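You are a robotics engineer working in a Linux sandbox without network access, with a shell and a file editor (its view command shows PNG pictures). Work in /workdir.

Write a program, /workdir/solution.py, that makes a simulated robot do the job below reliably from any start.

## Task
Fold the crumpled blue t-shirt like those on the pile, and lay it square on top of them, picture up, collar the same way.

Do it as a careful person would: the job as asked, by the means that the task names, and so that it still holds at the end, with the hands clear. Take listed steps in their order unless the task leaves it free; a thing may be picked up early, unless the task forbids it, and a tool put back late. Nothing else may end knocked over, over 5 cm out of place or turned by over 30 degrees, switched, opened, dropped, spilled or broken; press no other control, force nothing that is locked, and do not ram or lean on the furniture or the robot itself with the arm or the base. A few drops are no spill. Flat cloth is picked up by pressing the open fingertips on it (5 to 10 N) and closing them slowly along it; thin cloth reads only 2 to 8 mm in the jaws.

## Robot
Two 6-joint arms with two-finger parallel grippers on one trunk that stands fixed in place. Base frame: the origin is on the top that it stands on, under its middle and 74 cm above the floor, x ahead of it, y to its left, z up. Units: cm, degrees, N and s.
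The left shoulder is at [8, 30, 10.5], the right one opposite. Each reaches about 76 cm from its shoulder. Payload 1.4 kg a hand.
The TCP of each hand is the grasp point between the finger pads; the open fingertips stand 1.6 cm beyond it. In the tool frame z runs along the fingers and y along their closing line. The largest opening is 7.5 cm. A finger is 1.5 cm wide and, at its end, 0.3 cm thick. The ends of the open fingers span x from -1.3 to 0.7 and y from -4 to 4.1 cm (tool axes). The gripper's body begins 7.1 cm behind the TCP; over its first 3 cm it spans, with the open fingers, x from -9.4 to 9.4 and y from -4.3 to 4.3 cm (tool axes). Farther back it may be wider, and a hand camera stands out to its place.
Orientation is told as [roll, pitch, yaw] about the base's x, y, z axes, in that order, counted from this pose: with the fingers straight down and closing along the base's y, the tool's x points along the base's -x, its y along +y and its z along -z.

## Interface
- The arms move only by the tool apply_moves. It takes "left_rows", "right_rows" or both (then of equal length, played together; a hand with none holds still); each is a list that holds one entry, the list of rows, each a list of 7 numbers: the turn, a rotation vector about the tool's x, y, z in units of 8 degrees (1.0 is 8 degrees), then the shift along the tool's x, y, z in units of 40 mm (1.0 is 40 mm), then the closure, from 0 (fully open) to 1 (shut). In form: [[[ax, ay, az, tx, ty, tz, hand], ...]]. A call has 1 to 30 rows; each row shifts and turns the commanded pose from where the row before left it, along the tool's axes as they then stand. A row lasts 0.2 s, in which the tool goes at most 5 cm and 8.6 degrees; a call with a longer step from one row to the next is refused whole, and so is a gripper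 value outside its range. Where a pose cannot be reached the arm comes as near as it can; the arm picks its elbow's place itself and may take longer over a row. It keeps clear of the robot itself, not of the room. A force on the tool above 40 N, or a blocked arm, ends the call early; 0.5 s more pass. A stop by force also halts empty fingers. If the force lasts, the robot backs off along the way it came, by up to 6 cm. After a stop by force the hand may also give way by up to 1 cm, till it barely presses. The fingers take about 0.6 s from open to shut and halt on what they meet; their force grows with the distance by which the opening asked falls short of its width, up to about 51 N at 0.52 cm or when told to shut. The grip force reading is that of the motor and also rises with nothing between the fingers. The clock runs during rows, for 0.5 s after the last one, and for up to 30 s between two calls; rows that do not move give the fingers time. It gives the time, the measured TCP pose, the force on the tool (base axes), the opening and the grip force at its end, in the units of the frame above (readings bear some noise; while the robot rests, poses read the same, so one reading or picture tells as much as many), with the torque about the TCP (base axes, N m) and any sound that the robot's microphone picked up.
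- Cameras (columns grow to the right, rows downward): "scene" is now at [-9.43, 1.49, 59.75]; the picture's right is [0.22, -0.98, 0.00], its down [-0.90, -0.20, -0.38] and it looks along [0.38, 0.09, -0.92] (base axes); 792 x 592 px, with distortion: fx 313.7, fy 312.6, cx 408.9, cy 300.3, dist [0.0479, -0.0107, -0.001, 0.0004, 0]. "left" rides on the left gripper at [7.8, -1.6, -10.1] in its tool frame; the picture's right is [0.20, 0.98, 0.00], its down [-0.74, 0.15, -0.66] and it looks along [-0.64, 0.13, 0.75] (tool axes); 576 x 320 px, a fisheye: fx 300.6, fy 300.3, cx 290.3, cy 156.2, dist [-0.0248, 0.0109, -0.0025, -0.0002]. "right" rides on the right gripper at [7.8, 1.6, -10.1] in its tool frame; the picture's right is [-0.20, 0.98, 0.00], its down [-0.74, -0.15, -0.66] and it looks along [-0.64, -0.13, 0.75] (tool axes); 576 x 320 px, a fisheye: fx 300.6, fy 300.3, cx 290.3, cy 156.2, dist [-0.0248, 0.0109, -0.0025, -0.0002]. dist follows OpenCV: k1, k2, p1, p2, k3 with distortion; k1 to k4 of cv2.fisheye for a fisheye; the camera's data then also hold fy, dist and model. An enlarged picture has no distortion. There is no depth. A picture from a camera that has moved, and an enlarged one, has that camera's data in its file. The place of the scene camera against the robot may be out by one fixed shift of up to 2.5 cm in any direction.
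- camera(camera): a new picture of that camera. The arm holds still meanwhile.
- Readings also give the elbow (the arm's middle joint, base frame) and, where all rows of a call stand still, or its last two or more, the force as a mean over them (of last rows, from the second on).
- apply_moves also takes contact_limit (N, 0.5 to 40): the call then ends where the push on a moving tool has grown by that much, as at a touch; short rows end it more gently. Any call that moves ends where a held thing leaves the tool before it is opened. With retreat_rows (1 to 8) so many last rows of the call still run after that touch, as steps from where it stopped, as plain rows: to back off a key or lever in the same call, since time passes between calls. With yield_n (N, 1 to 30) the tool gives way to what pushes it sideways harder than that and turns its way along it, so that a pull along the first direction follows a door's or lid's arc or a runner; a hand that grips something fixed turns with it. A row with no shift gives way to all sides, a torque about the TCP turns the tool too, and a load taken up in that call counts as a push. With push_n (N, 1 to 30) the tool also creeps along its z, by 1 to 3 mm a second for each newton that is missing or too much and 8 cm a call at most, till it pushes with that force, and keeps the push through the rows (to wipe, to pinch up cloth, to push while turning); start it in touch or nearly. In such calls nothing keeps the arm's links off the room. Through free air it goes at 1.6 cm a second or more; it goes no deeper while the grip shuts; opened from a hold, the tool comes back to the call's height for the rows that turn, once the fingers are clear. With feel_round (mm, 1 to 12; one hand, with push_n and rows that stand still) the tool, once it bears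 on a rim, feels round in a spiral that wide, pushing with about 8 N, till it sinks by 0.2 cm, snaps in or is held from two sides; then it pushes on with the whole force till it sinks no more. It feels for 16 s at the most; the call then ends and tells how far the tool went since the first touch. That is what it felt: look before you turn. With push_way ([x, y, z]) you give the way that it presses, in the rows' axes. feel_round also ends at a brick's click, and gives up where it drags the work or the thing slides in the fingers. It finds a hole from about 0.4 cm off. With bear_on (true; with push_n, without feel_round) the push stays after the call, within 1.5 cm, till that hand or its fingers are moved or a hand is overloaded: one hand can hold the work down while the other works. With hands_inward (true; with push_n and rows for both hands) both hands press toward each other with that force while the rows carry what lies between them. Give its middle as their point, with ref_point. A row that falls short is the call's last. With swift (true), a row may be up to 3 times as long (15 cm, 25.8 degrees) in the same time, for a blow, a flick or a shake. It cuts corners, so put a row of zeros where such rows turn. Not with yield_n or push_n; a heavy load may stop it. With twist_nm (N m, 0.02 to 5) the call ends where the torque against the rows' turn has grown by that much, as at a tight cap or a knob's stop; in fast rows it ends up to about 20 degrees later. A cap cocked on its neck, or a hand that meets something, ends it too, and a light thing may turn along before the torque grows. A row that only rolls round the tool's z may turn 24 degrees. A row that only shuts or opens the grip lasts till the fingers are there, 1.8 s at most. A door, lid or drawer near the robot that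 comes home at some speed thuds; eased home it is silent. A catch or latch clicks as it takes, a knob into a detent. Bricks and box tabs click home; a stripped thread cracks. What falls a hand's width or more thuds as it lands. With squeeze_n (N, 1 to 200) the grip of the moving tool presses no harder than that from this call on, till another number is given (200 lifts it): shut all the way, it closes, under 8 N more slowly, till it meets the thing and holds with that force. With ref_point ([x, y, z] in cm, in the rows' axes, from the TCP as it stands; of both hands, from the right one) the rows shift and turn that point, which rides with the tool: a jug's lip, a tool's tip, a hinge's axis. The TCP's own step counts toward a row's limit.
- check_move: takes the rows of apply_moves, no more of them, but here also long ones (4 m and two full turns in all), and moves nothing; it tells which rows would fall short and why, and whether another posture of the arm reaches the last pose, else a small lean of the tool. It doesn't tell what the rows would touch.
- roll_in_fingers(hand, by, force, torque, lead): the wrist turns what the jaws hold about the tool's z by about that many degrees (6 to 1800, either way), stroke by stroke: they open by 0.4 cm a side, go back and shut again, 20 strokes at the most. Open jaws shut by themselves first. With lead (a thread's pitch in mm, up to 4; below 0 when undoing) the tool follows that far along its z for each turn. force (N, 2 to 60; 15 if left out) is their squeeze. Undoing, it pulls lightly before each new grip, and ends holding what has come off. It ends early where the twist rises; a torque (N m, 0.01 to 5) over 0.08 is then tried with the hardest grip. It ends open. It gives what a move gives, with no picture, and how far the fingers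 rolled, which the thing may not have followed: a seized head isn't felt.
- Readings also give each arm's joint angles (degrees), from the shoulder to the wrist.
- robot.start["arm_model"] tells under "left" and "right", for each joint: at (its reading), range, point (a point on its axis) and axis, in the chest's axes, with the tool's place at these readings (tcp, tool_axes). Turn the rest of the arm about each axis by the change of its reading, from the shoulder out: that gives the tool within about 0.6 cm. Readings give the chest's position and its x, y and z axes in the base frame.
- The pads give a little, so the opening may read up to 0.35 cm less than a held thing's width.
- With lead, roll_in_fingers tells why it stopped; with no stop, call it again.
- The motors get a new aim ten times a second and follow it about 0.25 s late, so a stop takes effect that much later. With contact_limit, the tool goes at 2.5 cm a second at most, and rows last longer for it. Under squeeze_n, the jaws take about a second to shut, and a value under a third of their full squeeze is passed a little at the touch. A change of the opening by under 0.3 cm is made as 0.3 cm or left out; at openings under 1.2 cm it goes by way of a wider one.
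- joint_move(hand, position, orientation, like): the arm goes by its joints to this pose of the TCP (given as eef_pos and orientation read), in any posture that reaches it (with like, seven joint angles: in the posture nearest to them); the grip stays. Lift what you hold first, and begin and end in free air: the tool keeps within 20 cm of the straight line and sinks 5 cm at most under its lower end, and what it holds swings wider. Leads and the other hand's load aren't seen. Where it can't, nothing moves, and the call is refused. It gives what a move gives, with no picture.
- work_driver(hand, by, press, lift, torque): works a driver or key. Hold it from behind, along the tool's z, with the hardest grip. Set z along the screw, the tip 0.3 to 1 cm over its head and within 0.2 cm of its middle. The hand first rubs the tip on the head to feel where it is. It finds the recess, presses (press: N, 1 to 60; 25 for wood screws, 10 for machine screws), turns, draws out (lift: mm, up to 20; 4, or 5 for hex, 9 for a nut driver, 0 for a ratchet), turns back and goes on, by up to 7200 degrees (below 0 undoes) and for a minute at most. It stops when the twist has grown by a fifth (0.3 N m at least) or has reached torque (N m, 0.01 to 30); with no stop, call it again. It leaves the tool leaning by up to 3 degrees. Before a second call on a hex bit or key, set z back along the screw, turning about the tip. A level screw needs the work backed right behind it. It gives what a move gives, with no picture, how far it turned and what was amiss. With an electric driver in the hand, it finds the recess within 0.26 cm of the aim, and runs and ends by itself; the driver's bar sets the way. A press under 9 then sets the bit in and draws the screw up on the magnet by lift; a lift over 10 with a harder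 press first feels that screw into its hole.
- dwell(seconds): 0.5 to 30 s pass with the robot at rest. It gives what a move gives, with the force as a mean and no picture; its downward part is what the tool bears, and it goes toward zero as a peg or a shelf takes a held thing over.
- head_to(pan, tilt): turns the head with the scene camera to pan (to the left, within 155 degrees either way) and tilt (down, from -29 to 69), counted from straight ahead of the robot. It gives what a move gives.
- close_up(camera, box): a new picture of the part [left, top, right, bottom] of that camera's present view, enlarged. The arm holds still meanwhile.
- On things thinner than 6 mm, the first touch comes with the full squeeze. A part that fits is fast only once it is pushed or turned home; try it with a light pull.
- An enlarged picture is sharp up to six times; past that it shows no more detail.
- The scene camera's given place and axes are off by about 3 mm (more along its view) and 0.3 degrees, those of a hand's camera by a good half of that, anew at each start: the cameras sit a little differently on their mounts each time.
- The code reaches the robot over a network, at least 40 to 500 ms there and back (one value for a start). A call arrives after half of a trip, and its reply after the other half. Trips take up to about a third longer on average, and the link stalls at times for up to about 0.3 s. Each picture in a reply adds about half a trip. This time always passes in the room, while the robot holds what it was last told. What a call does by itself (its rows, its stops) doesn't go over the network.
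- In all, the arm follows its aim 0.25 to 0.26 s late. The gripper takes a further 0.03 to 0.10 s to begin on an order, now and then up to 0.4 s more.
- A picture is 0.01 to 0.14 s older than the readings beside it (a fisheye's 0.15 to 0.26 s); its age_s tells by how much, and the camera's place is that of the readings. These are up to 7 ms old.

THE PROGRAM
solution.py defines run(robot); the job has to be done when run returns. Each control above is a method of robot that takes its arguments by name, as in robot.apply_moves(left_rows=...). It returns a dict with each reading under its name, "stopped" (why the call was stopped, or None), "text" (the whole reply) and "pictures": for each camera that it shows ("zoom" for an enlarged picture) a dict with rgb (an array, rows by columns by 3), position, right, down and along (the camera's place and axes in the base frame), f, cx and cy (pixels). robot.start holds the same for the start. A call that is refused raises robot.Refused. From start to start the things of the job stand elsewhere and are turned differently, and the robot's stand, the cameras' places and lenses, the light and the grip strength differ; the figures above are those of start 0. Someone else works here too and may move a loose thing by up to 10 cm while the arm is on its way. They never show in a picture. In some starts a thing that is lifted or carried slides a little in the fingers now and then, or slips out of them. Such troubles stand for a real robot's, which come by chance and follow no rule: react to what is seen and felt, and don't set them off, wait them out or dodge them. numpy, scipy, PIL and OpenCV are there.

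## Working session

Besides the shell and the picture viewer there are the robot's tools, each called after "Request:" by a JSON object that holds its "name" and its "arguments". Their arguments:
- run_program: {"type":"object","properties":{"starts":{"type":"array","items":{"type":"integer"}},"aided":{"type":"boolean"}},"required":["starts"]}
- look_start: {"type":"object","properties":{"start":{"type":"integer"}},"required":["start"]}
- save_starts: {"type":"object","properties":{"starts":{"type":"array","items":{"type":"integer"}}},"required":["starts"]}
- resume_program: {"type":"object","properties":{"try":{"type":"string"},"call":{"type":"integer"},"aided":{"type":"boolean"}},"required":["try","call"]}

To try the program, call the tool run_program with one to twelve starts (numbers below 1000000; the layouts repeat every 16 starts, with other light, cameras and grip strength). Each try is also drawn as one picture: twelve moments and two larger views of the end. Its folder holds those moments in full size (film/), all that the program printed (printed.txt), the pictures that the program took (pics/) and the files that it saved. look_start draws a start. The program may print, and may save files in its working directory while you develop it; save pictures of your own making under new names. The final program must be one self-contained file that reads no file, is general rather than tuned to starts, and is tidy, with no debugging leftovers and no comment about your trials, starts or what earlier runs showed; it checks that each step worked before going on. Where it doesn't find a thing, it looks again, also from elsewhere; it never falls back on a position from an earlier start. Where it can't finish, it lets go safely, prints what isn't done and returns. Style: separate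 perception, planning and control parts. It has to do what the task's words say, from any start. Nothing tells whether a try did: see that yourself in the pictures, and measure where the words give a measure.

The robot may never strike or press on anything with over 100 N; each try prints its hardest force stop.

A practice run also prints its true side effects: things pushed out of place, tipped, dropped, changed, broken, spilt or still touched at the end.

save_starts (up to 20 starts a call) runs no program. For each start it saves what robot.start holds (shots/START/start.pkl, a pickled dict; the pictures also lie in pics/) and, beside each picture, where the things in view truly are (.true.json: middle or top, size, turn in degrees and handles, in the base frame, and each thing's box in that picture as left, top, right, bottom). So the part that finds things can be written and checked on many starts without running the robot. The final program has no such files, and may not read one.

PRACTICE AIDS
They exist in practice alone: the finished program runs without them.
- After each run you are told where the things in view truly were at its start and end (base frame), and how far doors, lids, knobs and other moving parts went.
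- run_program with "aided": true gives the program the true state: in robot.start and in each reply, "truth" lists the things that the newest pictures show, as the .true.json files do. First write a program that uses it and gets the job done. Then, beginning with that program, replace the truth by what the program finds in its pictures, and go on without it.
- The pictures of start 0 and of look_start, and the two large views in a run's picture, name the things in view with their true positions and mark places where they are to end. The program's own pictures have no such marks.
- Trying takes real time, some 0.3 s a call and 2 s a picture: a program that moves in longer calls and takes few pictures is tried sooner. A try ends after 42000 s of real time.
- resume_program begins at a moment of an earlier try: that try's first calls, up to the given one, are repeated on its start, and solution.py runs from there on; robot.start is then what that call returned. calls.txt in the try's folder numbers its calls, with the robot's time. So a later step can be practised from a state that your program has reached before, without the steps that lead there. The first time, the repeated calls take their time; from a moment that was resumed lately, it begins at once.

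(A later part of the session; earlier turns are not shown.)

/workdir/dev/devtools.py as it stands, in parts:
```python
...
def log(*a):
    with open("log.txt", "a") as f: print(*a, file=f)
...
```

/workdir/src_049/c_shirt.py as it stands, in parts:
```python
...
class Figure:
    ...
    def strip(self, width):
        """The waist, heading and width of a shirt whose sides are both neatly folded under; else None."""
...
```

```bash
cd /workdir; cat > dev/pp.py <<'E'
import re,sys,glob,numpy as np
for n in sys.argv[2:]:
    print('##',n)
    last=None;prev=None
    for l in open(f'/workdir/runs/{sys.argv[1]}_start{n}/log.txt'):
        if l.startswith(('VARIANT','WORK','   push','SETB','   CHECK')): print('  ',l.strip()[:150])
        if l.startswith('   pile'): print('     see',re.sub(r'(\.\d)\d+',r'\1',l.strip()))
        if l.startswith('[slide_pile'):
            m=re.search(r'PILE (.*)',l)
            if m:
                p=sorted(eval(m.group(1)),key=lambda q:q[0][2]); s=str(p)
                if len(p)==2:
                    a=np.radians(p[0][1]); d=np.subtract(p[1][0],p[0][0])[:2]@np.array([[np.cos(a),-np.sin(a)],[np.sin(a),np.cos(a)]])
                    s=f'low {p[0][0][:2]} {p[0][1]} shear {d.round(1)} {p[1][1]-p[0][1]}'
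                if s!=prev: print('        ',s, re.findall(r'e\[[^\]]*\]',l))
                prev=s
E
python3 dev/pp.py 050 109 125 173 189 221 237 253 269 285
```

```text
## 109
   VARIANT {'press': 1.0, 'open': 7.0, 'along': -2.0, 'over': 2.0}
     see pile [ 70.6 -15.3] 90.0 4.2 0.3
     see pile [ 70.6 -15.3] 89.9 4.2 0.3
         low [71.3, -15.0] -1.0 shear [-0.8  0.1] 2.0 ['e[-0.4  0.1 -0.1]', 'e[ 0.1 -0.2  1. ]']
         low [60.6, 5.0] 10.0 shear [-0.3 -0. ] 3.0 ['e[-0.3  0.1 -0.1]', 'e[1.1 0.1 2.4]']
     see pile [60.7  4.7] 101.2 4.2 0.7
         low [55.9, 14.8] 32.0 shear [-1.1  0.6] 3.0 ['e[ 1.6 -1.6  1.4]', 'e[ 0.2 -0.1 -0.2]']
         low [55.9, 14.9] 33.0 shear [-1.1  0.6] 2.0 ['e[ 0.1  0.2 -0.9]', 'e[ 0.2 -0.2 -0.2]']
     see pile [55.  14.5] 125.5 4.2 0.0
   WORK
     see pile [55.  14.5] 125.4 4.2 0.0
   push left [11.4 -3. ] (-1+0j) 11 -11.0
         low [58.6, 5.0] 12.0 shear [-0.7 -1.2] 0.0 ['e[0.3 0.6 0.4]', 'e[ 0.2 -0.2 -0.2]']
     see pile [58.4  3.7] 104.0 4.2 1.1
   push left [11.4 -3. ] (-1+0j) 11 -11.0
         low [60.0, -3.9] -1.0 shear [-1.7 -3.9] -6.0 ['e[0.4 0.3 0.9]', 'e[ 0.2 -0.2 -0.1]']
         low [60.0, -3.8] -1.0 shear [-1.7 -4.2] -7.0 ['e[ 0.  -0.3 -0.8]', 'e[ 0.2 -0.2 -0.1]']
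## 125
   VARIANT {'press': 1.0, 'open': 7.0, 'along': 1.0, 'over': 2.0}
     see pile [ 70.5 -14.8] 91.9 4.2 0.1
     see pile [ 70.6 -14.8] 90.0 4.2 0.1
         low [71.3, -15.0] -1.0 shear [-0.8  0.1] 2.0 ['e[-0.1  0.3 -0.1]', 'e[ 0.  -0.   0.6]']
         low [63.2, 1.7] 4.0 shear [-0.5  0.1] 3.0 ['e[-0.1  0.3 -0. ]', 'e[ 0.3 -0.2  0.8]']
     see pile [62.7  1.8] 97.1 4.2 0.6
         low [62.6, 2.3] 2.0 shear [-6.8 11.4] 3.0 ['e[ 0.7 -1.   0.6]', 'e[ 0.2  0.  -0.3]']
         low [62.6, 2.3] 2.0 shear [-6.7 11.5] 3.0 ['e[-0.   0.3 -1.3]', 'e[ 0.2  0.  -0.3]']
## 173
   VARIANT {'press': 2.2, 'open': 7.0, 'along': -2.0, 'over': 2.0}
     see pile [ 71.  -15.3] 91.2 4.2 0.5
     see pile [ 70.9 -15.3] 91.2 4.2 0.5
         low [71.3, -15.0] -1.0 shear [-0.8  0.1] 2.0 ['e[-0.4  0.1 -0.2]', 'e[ 0.  -0.5  0.8]']
         low [66.3, -3.0] 2.0 shear [-0.6 -0.1] 3.0 ['e[-0.4  0.1 -0.2]', 'e[ 0.1 -0.4  0.2]']
     see pile [66.1 -3.5] 94.7 4.2 0.6
         low [66.4, -2.9] 3.0 shear [-0.5 -0.1] 3.0 ['e[ 0.   0.1 -0.1]', 'e[ 0.3 -0.4  0.5]']
     see pile [66.3 -3.3] 95.3 4.2 0.6
         low [66.4, -2.9] 3.0 shear [-0.4  0. ] 3.0 ['e[ 0.1  0.  -0.1]', 'e[ 0.4 -0.4  0.6]']
     see pile [66.4 -3.2] 95.6 4.2 0.7
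         low [66.5, -2.7] 4.0 shear [-0.3 -0.1] 3.0 ['e[ 0.1  0.  -0. ]', 'e[ 0.3 -0.2  0.7]']
     see pile [66.6 -3.1] 95.8 4.2 0.7
         low [66.5, -2.7] 4.0 shear [-0.3  0. ] 3.0 ['e[ 0.1  0.  -0. ]', 'e[ 0.4 -0.3  0.5]']
     see pile [66.5 -3. ] 97.1 4.2 0.7
         low [66.5, -2.6] 4.0 shear [-0.2  0. ] 3.0 ['e[ 0.1  0.1 -0. ]', 'e[ 0.3 -0.4  0.5]']
     see pile [66.5 -2.9] 98.1 4.2 0.8
         low [66.6, -2.5] 4.0 shear [-0.3  0.1] 4.0 ['e[ 0.1  0.1 -0. ]', 'e[ 0.2 -0.4  0.5]']
     see pile [66.7 -2.8] 97.3 4.2 0.8
         low [66.6, -2.5] 4.0 shear [-0.2  0.1] 4.0 ['e[0.1 0.1 0. ]', 'e[ 0.2 -0.4  0.4]']
     see pile [66.7 -2.7] 96.9 4.2 0.8
         low [66.5, -2.3] 5.0 shear [-0.1  0.2] 3.0 ['e[0.1 0.1 0. ]', 'e[ 0.3 -0.3  0.6]']
     see pile [66.8 -2.5] 97.9 4.2 0.9
         low [66.5, -2.2] 5.0 shear [-0.1  0.3] 4.0 ['e[0.1 0.1 0. ]', 'e[ 0.2 -0.2  0.9]']
     see pile [66.7 -2.4] 99.5 4.2 0.9
         low [66.6, -2.1] 5.0 shear [0.  0.2] 4.0 ['e[0.1 0.1 0. ]', 'e[ 0.2 -0.3  0.6]']
     see pile [66.9 -2.3] 99.3 4.2 0.9
         low [66.7, -2.1] 5.0 shear [0.  0.3] 4.0 ['e[0.1 0.1 0. ]', 'e[ 0.3 -0.3  0.5]']
     see pile [67.  -2.2] 98.5 4.2 0.9
     see pile [67.  -2.2] 98.5 4.2 1.0
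   push right [-11.4   6. ] (1+0j) 11 -20.0
         low [69.1, 6.6] -19.0 shear [-0.5  0.6] 4.0 ['e[0.1 0.  0. ]', 'e[ 0.  -0.8  0.5]']
         low [69.1, 6.7] -19.0 shear [-0.5  0.5] 4.0 ['e[0.1 0.  0. ]', 'e[ 0.   0.3 -1.4]']
     see pile [68.6  6.1] 76.0 4.2 1.3
   push left [11.4  0. ] (-1+0j) 11 0.0
         low [67.7, -5.1] -15.0 shear [-0.6 -0.1] 5.0 ['e[ 0.3  0.9 -0.3]', 'e[ 0.5  0.  -0.2]']
         low [67.7, -5.2] -14.0 shear [-0.7 -0.1] 4.0 ['e[ 0.  -0.2 -1.8]', 'e[ 0.5  0.  -0.2]']
     see pile [67.1 -5.8] 80.6 4.2 1.2
   push left [11.4  6. ] (-1+0j) 11 20.0
         low [69.7, -11.5] -2.0 shear [ 1.7 -2.6] 12.0 ['e[ 0.7 -0.2  1.8]', 'e[ 0.4 -0.  -0.2]']
         low [69.7, -11.3] -3.0 shear [ 1.6 -2.7] 12.0 ['e[ 0.1 -0.2 -1.1]', 'e[ 0.4 -0.  -0.2]']
     see pile [ 68.1 -12.7] 100.7 6.3 2.1
   push right [6.  9.4] (-0-1j) 6 -11.0
         low [73.1, -11.8] -20.0 shear [ 1.7 -2.6] 13.0 ['e[ 0.1 -0.1 -0.5]', 'e[-0.4  0.4  0.4]']
         low [73.1, -11.8] -20.0 shear [ 1.8 -2.5] 13.0 ['e[ 0.1 -0.1 -0.5]', 'e[ 0.  -0.3 -1.4]']
     see pile [ 71.2 -13.5] 82.3 6.3 2.3
## 189
   VARIANT {'press': 2.2, 'open': 7.0, 'along': 1.0, 'over': 2.0}
     see pile [ 70.6 -15. ] 91.4 4.2 0.3
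     see pile [ 70.6 -15. ] 91.2 4.2 0.3
         low [71.3, -15.0] -1.0 shear [-0.8  0.1] 2.0 ['e[-0.3  0.1 -0.3]', 'e[-0.1 -0.3  0.8]']
         low [71.4, -14.9] -1.0 shear [-0.8  0.1] 2.0 ['e[-0.2  0.1 -0.2]', 'e[ 0.2 -0.3  0.8]']
     see pile [ 70.8 -15. ] 89.9 4.2 0.5
         low [71.4, -14.8] -1.0 shear [-0.8  0.1] 3.0 ['e[-0.1  0.  -0.2]', 'e[ 0.1 -0.4  0.5]']
     see pile [ 70.8 -14.8] 90.9 4.2 0.3
         low [71.4, -14.7] -1.0 shear [-0.7  0.2] 3.0 ['e[-0.   0.1 -0.1]', 'e[ 0.1 -0.4  0.7]']
     see pile [ 70.8 -14.7] 91.7 4.2 0.3
         low [71.5, -14.6] -1.0 shear [-0.7  0.1] 3.0 ['e[-0.   0.1 -0. ]', 'e[ 0.1 -0.3  0.7]']
     see pile [ 70.9 -14.6] 91.6 4.2 0.3
         low [71.5, -14.6] -1.0 shear [-0.7  0.2] 3.0 ['e[-0.   0.1 -0. ]', 'e[ 0.3 -0.2  1. ]']
     see pile [ 70.8 -14.5] 94.3 4.2 0.4
         low [71.6, -14.6] -1.0 shear [-0.7  0.2] 3.0 ['e[ 0.   0.1 -0. ]', 'e[ 0.2 -0.3  0.4]']
     see pile [ 70.9 -14.5] 93.9 4.2 0.4
         low [71.6, -14.4] 0.0 shear [-0.7  0.2] 3.0 ['e[-0.   0.1 -0. ]', 'e[ 0.4 -0.2  0.5]']
     see pile [ 70.9 -14.3] 94.6 4.2 0.4
         low [71.4, -13.8] 0.0 shear [-0.6  0.2] 3.0 ['e[0.  0.1 0. ]', 'e[ 0.3 -0.2  0.7]']
     see pile [ 70.7 -13.7] 94.8 4.2 0.5
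         low [71.4, -13.7] 0.0 shear [-0.6  0.2] 3.0 ['e[0.  0.1 0. ]', 'e[ 0.3 -0.2  0.8]']
     see pile [ 70.9 -13.7] 93.4 4.2 0.3
         low [71.4, -13.7] 0.0 shear [-0.5  0.2] 3.0 ['e[0.  0.1 0. ]', 'e[ 0.3 -0.2  0.2]']
     see pile [ 70.8 -13.6] 94.6 4.2 0.4
         low [71.5, -13.5] 0.0 shear [-0.5  0.2] 3.0 ['e[0.  0.1 0. ]', 'e[ 0.4 -0.2  0.8]']
     see pile [ 70.9 -13.6] 95.1 4.2 0.5
         low [71.4, -13.2] 1.0 shear [-0.4  0.2] 3.0 ['e[-0.   0.1  0. ]', 'e[ 0.5 -0.1  0.6]']
     see pile [ 70.9 -13.2] 95.4 4.2 0.5
     see pile [ 71.  -13.2] 94.4 4.2 0.4
## 221
   VARIANT {'press': 2.2, 'open': 4.0, 'along': 1.0, 'over': 2.0}
     see pile [ 70.1 -14.9] 91.0 4.2 0.4
     see pile [ 70.2 -15. ] 90.0 4.2 0.5
         low [71.3, -15.0] -1.0 shear [-0.8  0.1] 2.0 ['e[-0.3  0.2 -0.3]', 'e[ 0.1 -0.1  0.7]']
         low [70.1, -11.6] 1.0 shear [-0.6  0. ] 3.0 ['e[-0.3  0.2 -0.3]', 'e[ 0.3 -0.2  1.1]']
     see pile [ 68.9 -11.7] 95.5 4.2 0.1
         low [70.2, -11.6] 1.0 shear [-0.6  0.1] 3.0 ['e[-0.2  0.1 -0.1]', 'e[ 0.2 -0.2  0.3]']
     see pile [ 69.  -11.7] 96.1 4.2 0.2
         low [70.2, -11.4] 1.0 shear [-0.5  0. ] 3.0 ['e[-0.1  0.1 -0.1]', 'e[ 0.1 -0.3  0.6]']
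     see pile [ 69.  -11.5] 95.8 4.2 0.2
         low [68.2, -6.5] 3.0 shear [-0.5  0.1] 3.0 ['e[-0.1  0.1 -0.1]', 'e[ 0.3 -0.3  0.6]']
     see pile [67.2 -6.6] 98.1 4.2 0.2
         low [68.2, -6.4] 3.0 shear [-0.4  0.1] 3.0 ['e[-0.1  0.1 -0. ]', 'e[ 0.2 -0.4  0.9]']
     see pile [67.2 -6.5] 97.6 4.2 0.1
         low [68.2, -6.2] 3.0 shear [-0.4  0.1] 3.0 ['e[-0.1  0.1 -0. ]', 'e[ 0.3 -0.4  0.7]']
     see pile [67.3 -6.2] 97.1 4.2 0.2
         low [68.2, -6.2] 3.0 shear [-0.4  0.2] 3.0 ['e[-0.1  0.1 -0. ]', 'e[ 0.2 -0.3  0.8]']
     see pile [67.2 -6.2] 98.5 4.2 0.2
         low [68.3, -6.1] 3.0 shear [-0.4  0.2] 4.0 ['e[-0.   0.1 -0. ]', 'e[ 0.3 -0.3  0.7]']
     see pile [67.4 -6.1] 97.1 4.2 0.2
         low [68.3, -6.0] 3.0 shear [-0.3  0.2] 4.0 ['e[-0.   0.1 -0. ]', 'e[ 0.1 -0.5  0.7]']
     see pile [67.4 -6.1] 98.1 4.2 0.2
     see pile [67.4 -6. ] 99.3 4.2 0.3
         low [68.4, -5.8] 3.0 shear [-0.3  0.2] 4.0 ['e[-0.   0.1 -0. ]', 'e[ 0.1 -0.4  0.8]']
     see pile [67.6 -5.8] 97.3 4.2 0.3
         low [68.3, -5.7] 3.0 shear [-0.3  0.3] 4.0 ['e[-0.   0.1 -0. ]', 'e[ 0.3 -0.5  0.9]']
     see pile [67.6 -5.6] 97.1 4.2 0.3
     see pile [67.5 -5.6] 97.7 4.2 0.3
   push left [11.4  0. ] (-1+0j) 3 0.0
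         low [68.6, -8.7] 6.0 shear [ 0.1 -0.7] 4.0 ['e[0.5 0.5 0.6]', 'e[ 0.1 -0.1  0.1]']
     see pile [68.1 -9.4] 102.4 4.2 0.4
   push left [11.4  3. ] (-1+0j) 3 3.0
         low [70.4, -11.7] 7.0 shear [ 0.3 -1.2] 6.0 ['e[0.4 0.5 1.2]', 'e[ 0.1 -0.1  0.2]']
     see pile [ 70.  -12.6] 103.7 4.2 0.6
## 237
   VARIANT {'press': 3.5, 'open': 7.0, 'along': -2.0, 'over': 2.0}
     see pile [ 70.3 -15. ] 91.8 4.2 0.2
     see pile [ 70.3 -15. ] 91.8 4.2 0.2
         low [71.3, -15.0] -1.0 shear [-0.8  0.1] 2.0 ['e[-0.4  0.1 -0.3]', 'e[-0.  -0.4  0.5]']
         low [67.6, -5.0] 2.0 shear [-0.5 -0.2] 3.0 ['e[-0.3  0.1 -0.2]', 'e[ 0.4 -0.2  1.2]']
     see pile [67.1 -5.3] 93.4 4.2 0.5
         low [67.7, -4.9] 2.0 shear [-0.5 -0.1] 3.0 ['e[-0.1  0.  -0.2]', 'e[ 0.4 -0.4  1.3]']
     see pile [67.1 -5.1] 95.7 4.2 0.4
         low [67.8, -4.8] 3.0 shear [-0.4 -0.1] 3.0 ['e[-0.   0.1 -0.1]', 'e[ 0.6 -0.6  1.2]']
     see pile [67.3 -5. ] 95.2 4.2 0.4
         low [67.9, -4.8] 3.0 shear [-0.3 -0.1] 3.0 ['e[-0.   0.  -0.1]', 'e[ 0.5 -0.4  1.2]']
     see pile [67.4 -5. ] 96.6 4.2 0.4
         low [68.0, -4.7] 3.0 shear [-0.3 -0.1] 3.0 ['e[-0.   0.1 -0.1]', 'e[ 0.6 -0.5  1.2]']
     see pile [67.5 -5. ] 96.3 4.2 0.3
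         low [68.0, -4.7] 4.0 shear [-0.2 -0.1] 3.0 ['e[-0.   0.1 -0.1]', 'e[ 0.6 -0.5  1.2]']
     see pile [67.5 -5. ] 98.1 4.2 0.4
         low [68.1, -4.7] 3.0 shear [-0.2  0. ] 3.0 ['e[-0.   0.1 -0.1]', 'e[ 0.6 -0.4  1.2]']
     see pile [67.7 -4.9] 97.2 4.2 0.4
         low [68.2, -4.7] 4.0 shear [-0.2  0. ] 3.0 ['e[-0.   0.1 -0.1]', 'e[ 0.8 -0.5  1.2]']
     see pile [67.7 -4.9] 98.1 4.2 0.5
         low [68.3, -4.6] 4.0 shear [-0.2  0. ] 3.0 ['e[-0.   0.1 -0.1]', 'e[ 0.8 -0.6  1.2]']
     see pile [67.9 -4.8] 97.3 4.2 0.5
         low [68.3, -4.6] 4.0 shear [-0.1  0. ] 3.0 ['e[-0.   0.1 -0.1]', 'e[ 0.6 -0.4  1.2]']
     see pile [68.  -4.8] 98.2 4.2 0.6
         low [68.3, -4.5] 4.0 shear [0.  0.1] 3.0 ['e[-0.   0.1 -0.1]', 'e[ 0.5 -0.4  1.3]']
     see pile [67.9 -4.6] 98.7 4.2 0.6
         low [68.5, -4.4] 4.0 shear [0.1 0.1] 3.0 ['e[-0.   0.1 -0.1]', 'e[ 0.5 -0.5  1.2]']
     see pile [68.3 -4.5] 98.3 4.2 0.5
     see pile [68.2 -4.5] 99.1 4.2 0.5
   push right [-11.4  -0. ] (1+0j) 11 0.0
         low [67.2, 7.8] 2.0 shear [-0.1  0. ] 3.0 ['e[-0.   0.1 -0.1]', 'e[ 0.2 -0.6  0.8]']
     see pile [66.9  7.3] 94.8 4.2 0.8
   push left [11.4 -3. ] (-1+0j) 6 -5.0
         low [67.7, 1.5] -6.0 shear [-0.7 -0.4] 2.0 ['e[-0.   0.8  0.1]', 'e[0.2 0.4 0. ]']
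         low [67.7, 1.4] -6.0 shear [-0.7 -0.4] 2.0 ['e[-0.  -0.2 -1.8]', 'e[0.2 0.4 0. ]']
     see pile [66.5  0.8] 89.9 4.2 0.8
   push left [11.4  0. ] (-1+0j) 11 0.0
         low [67.7, -9.5] 0.0 shear [-0.2 -1.2] 2.0 ['e[0.9 1.  1.8]', 'e[0.2 0.4 0. ]']
         low [67.7, -9.6] 0.0 shear [-0.2 -1.1] 2.0 ['e[-0.1 -0.3 -1.4]', 'e[0.2 0.4 0. ]']
     see pile [ 67.4 -10.6] 89.9 4.2 1.0
   push left [11.4  3. ] (-1+0j) 3 3.0
         low [67.9, -13.2] 6.0 shear [ 0.3 -1.3] 3.0 ['e[0.3 0.6 0.9]', 'e[0.2 0.4 0. ]']
         low [67.9, -13.3] 6.0 shear [ 0.3 -1.2] 3.0 ['e[-0.3 -0.3 -0.8]', 'e[0.2 0.4 0. ]']
     see pile [ 68.  -14.3] 99.8 4.2 0.8
   push right [6.  9.4] (-0-1j) 3 -5.0
         low [71.3, -13.5] -8.0 shear [-0.4 -1.2] 2.0 ['e[ 0.   0.  -0.2]', 'e[-0.5  0.3  0.4]']
     see pile [ 70.4 -14.6] 83.2 4.2 1.0
## 253
   VARIANT {'press': 3.5, 'open': 7.0, 'along': 1.0, 'over': 2.0}
     see pile [ 71.  -15.3] 91.0 4.2 0.5
     see pile [ 70.9 -15.3] 91.1 4.2 0.5
         low [71.3, -15.0] -1.0 shear [-0.8  0.1] 2.0 ['e[-0.2  0.  -0.3]', 'e[ 0.1 -0.2  1.2]']
         low [71.4, -15.0] -1.0 shear [-0.7  0.1] 3.0 ['e[-0.2  0.  -0.2]', 'e[ 0.5 -0.3  1.2]']
     see pile [ 71.1 -15.3] 91.0 4.2 0.6
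         low [71.5, -15.0] -1.0 shear [-0.8  0.1] 3.0 ['e[-0.1  0.  -0.1]', 'e[ 0.5 -0.4  1.2]']
     see pile [ 71.2 -15.3] 90.9 4.2 0.6
         low [71.5, -14.9] -1.0 shear [-0.7  0.1] 3.0 ['e[-0.1  0.1 -0. ]', 'e[ 0.5 -0.4  1.2]']
     see pile [ 71.3 -15.3] 90.1 4.2 0.6
         low [71.5, -14.9] -1.0 shear [-0.6  0.1] 3.0 ['e[-0.1  0.1 -0. ]', 'e[ 0.7 -0.4  1.2]']
     see pile [ 71.3 -15.2] 91.9 4.2 0.5
         low [71.6, -14.8] 0.0 shear [-0.6  0.1] 3.0 ['e[-0.   0.1 -0. ]', 'e[ 0.7 -0.3  1.2]']
     see pile [ 71.4 -15.2] 91.5 4.2 0.5
         low [71.6, -14.6] 0.0 shear [-0.5  0. ] 3.0 ['e[-0.1  0.1 -0. ]', 'e[ 0.6 -0.3  1.2]']
     see pile [ 71.6 -15.1] 91.8 4.2 0.7
         low [71.7, -14.5] 0.0 shear [-0.5  0. ] 3.0 ['e[-0.   0.1 -0. ]', 'e[ 0.5 -0.3  1.3]']
     see pile [ 71.7 -14.9] 92.2 4.2 0.7
         low [71.7, -14.3] 1.0 shear [-0.4  0. ] 3.0 ['e[-0.  0. -0.]', 'e[ 0.6 -0.7  1.3]']
     see pile [ 71.5 -14.8] 95.4 4.2 0.8
         low [71.8, -14.3] 1.0 shear [-0.4  0. ] 3.0 ['e[-0.  0. -0.]', 'e[ 0.5 -0.4  1.3]']
     see pile [ 71.9 -14.8] 92.4 4.2 0.6
         low [71.8, -14.2] 1.0 shear [-0.2  0. ] 3.0 ['e[-0.   0.1  0. ]', 'e[ 0.3 -0.1  1.2]']
     see pile [ 71.8 -14.7] 95.6 4.2 0.8
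         low [71.9, -14.1] 1.0 shear [-0.2  0. ] 4.0 ['e[-0.  0. -0.]', 'e[ 0.7 -0.1  1.2]']
     see pile [ 72.  -14.6] 94.0 4.2 0.8
         low [72.0, -14.1] 1.0 shear [-0.2  0. ] 4.0 ['e[-0.   0.1 -0. ]', 'e[ 1.  -0.6  1.2]']
     see pile [ 71.9 -14.6] 96.3 4.2 1.0
     see pile [ 71.9 -14.6] 96.9 4.2 1.1
## 269
   VARIANT {'press': 3.5, 'open': 4.0, 'along': -2.0, 'over': 2.0}
     see pile [ 70.7 -15.2] 89.9 4.2 0.3
     see pile [ 70.7 -15.2] 89.9 4.2 0.2
         low [71.3, -15.0] -1.0 shear [-0.8  0.1] 2.0 ['e[-0.4  0.  -0.2]', 'e[-0.  -0.3  0.7]']
         low [71.4, -15.0] -1.0 shear [-0.8  0.1] 2.0 ['e[-0.3  0.  -0.1]', 'e[ 0.4 -0.   1.3]']
     see pile [ 70.8 -15.2] 90.1 4.2 0.1
         low [71.5, -14.9] -1.0 shear [-0.8  0.1] 3.0 ['e[ 0.1  0.1 -0.1]', 'e[ 0.4 -0.   1.1]']
     see pile [ 70.8 -15.1] 91.6 4.2 0.1
         low [71.6, -14.9] -1.0 shear [-0.7  0.1] 3.0 ['e[ 0.1  0.1 -0.1]', 'e[ 0.4 -0.3  1.2]']
     see pile [ 71.  -15.1] 91.8 4.2 0.2
         low [71.7, -14.8] -1.0 shear [-0.6  0.1] 3.0 ['e[ 0.1  0.1 -0. ]', 'e[ 0.8 -0.7  1.2]']
     see pile [ 71.3 -15. ] 89.9 4.2 0.1
         low [71.8, -14.8] -1.0 shear [-0.5  0.1] 3.0 ['e[ 0.1  0.1 -0. ]', 'e[ 0.6 -0.2  1.2]']
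     see pile [ 71.2 -15. ] 93.8 4.2 0.4
         low [71.9, -14.7] -1.0 shear [-0.5  0.1] 3.0 ['e[0.1 0.1 0. ]', 'e[ 0.6 -0.2  1.2]']
     see pile [ 71.3 -14.9] 94.0 4.2 0.4
         low [72.0, -14.7] -1.0 shear [-0.4  0.2] 3.0 ['e[0.1 0.1 0. ]', 'e[ 0.5 -0.3  1.2]']
     see pile [ 71.8 -14.8] 90.0 4.2 0.1
         low [72.1, -14.5] 0.0 shear [-0.3  0.2] 3.0 ['e[0.1 0.1 0. ]', 'e[ 0.6 -0.3  1.1]']
     see pile [ 71.6 -14.6] 94.4 4.2 0.5
         low [72.2, -14.4] 0.0 shear [-0.3  0.2] 3.0 ['e[0.1 0.1 0. ]', 'e[ 0.7 -0.4  1.2]']
     see pile [ 71.8 -14.5] 94.3 4.2 0.6
         low [72.4, -14.3] 0.0 shear [-0.3  0.2] 3.0 ['e[0.1 0.  0. ]', 'e[ 0.3 -0.2  1.3]']
     see pile [ 72.  -14.5] 94.7 4.2 0.6
         low [72.5, -14.2] 0.0 shear [-0.2  0.2] 3.0 ['e[0.1 0.  0. ]', 'e[ 0.6 -0.4  1.1]']
     see pile [ 72.2 -14.4] 94.8 4.2 0.7
         low [72.5, -14.1] 0.0 shear [-0.1  0.2] 4.0 ['e[0.1 0.  0. ]', 'e[ 0.6 -0.3  1.1]']
     see pile [ 72.3 -14.2] 94.1 4.2 0.6
     see pile [ 72.3 -14.2] 94.8 4.2 0.7
## 285
   VARIANT {'press': 3.5, 'open': 4.0, 'along': 1.0, 'over': 2.0}
     see pile [ 70.7 -15.3] 89.9 4.2 0.4
     see pile [ 70.5 -15.2] 92.0 4.2 0.4
         low [71.3, -15.0] -1.0 shear [-0.8  0.1] 2.0 ['e[-0.4  0.1 -0.3]', 'e[ 0.2 -0.2  1.2]']
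         low [71.4, -14.9] -1.0 shear [-0.8  0.1] 2.0 ['e[-0.4  0.  -0.3]', 'e[ 0.8 -0.7  1.2]']
     see pile [ 70.7 -15.2] 91.1 4.2 0.3
         low [71.4, -14.9] -1.0 shear [-0.8  0.1] 3.0 ['e[-0.1  0.1 -0.1]', 'e[ 0.8 -0.5  1.2]']
     see pile [ 70.8 -15.1] 90.0 4.2 0.4
         low [71.5, -14.8] -1.0 shear [-0.7  0.1] 3.0 ['e[-0.   0.1 -0. ]', 'e[ 0.6 -0.4  1.2]']
     see pile [ 71.  -15.1] 90.1 4.2 0.4
         low [71.5, -14.7] -1.0 shear [-0.6  0.1] 3.0 ['e[-0.   0.1 -0. ]', 'e[ 0.2 -0.2  1.1]']
     see pile [ 71.1 -14.9] 90.0 4.2 0.5
         low [71.6, -14.5] 0.0 shear [-0.6  0.1] 2.0 ['e[ 0.   0.1 -0. ]', 'e[ 0.4 -0.5  1.1]']
     see pile [ 71.  -14.7] 93.1 4.2 0.4
         low [71.6, -14.4] 0.0 shear [-0.6  0.2] 3.0 ['e[ 0.   0.1 -0. ]', 'e[ 1.1 -0.9  1.2]']
     see pile [ 71.3 -14.6] 90.0 4.2 0.5
         low [71.7, -14.3] 0.0 shear [-0.5  0.1] 3.0 ['e[-0.   0.1 -0. ]', 'e[ 0.4 -0.4  1.2]']
     see pile [ 71.5 -14.6] 90.0 4.2 0.5
         low [71.8, -14.2] 0.0 shear [-0.5  0.1] 3.0 ['e[-0.   0.1  0. ]', 'e[ 0.6 -0.7  1.2]']
     see pile [ 71.3 -14.5] 93.4 4.2 0.4
         low [71.9, -14.2] 0.0 shear [-0.5  0.1] 3.0 ['e[-0.   0.1  0. ]', 'e[ 1.  -1.2  1.2]']
     see pile [ 71.4 -14.5] 94.5 4.2 0.6
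         low [71.9, -14.1] 0.0 shear [-0.3  0.1] 4.0 ['e[-0.1  0.1  0.1]', 'e[ 0.4 -0.4  1.2]']
     see pile [ 71.5 -14.3] 94.3 4.2 0.6
         low [72.0, -14.1] 0.0 shear [-0.3  0.2] 4.0 ['e[-0.1  0.1  0.1]', 'e[ 0.4 -0.4  1.2]']
     see pile [ 71.6 -14.3] 94.4 4.2 0.6
         low [72.0, -14.0] 1.0 shear [-0.2  0.1] 3.0 ['e[-0.  0.  0.]', 'e[ 0.5 -0.2  1.4]']
     see pile [ 71.6 -14.3] 95.5 4.2 0.8
     see pile [ 71.7 -14.3] 95.6 4.2 0.8
```

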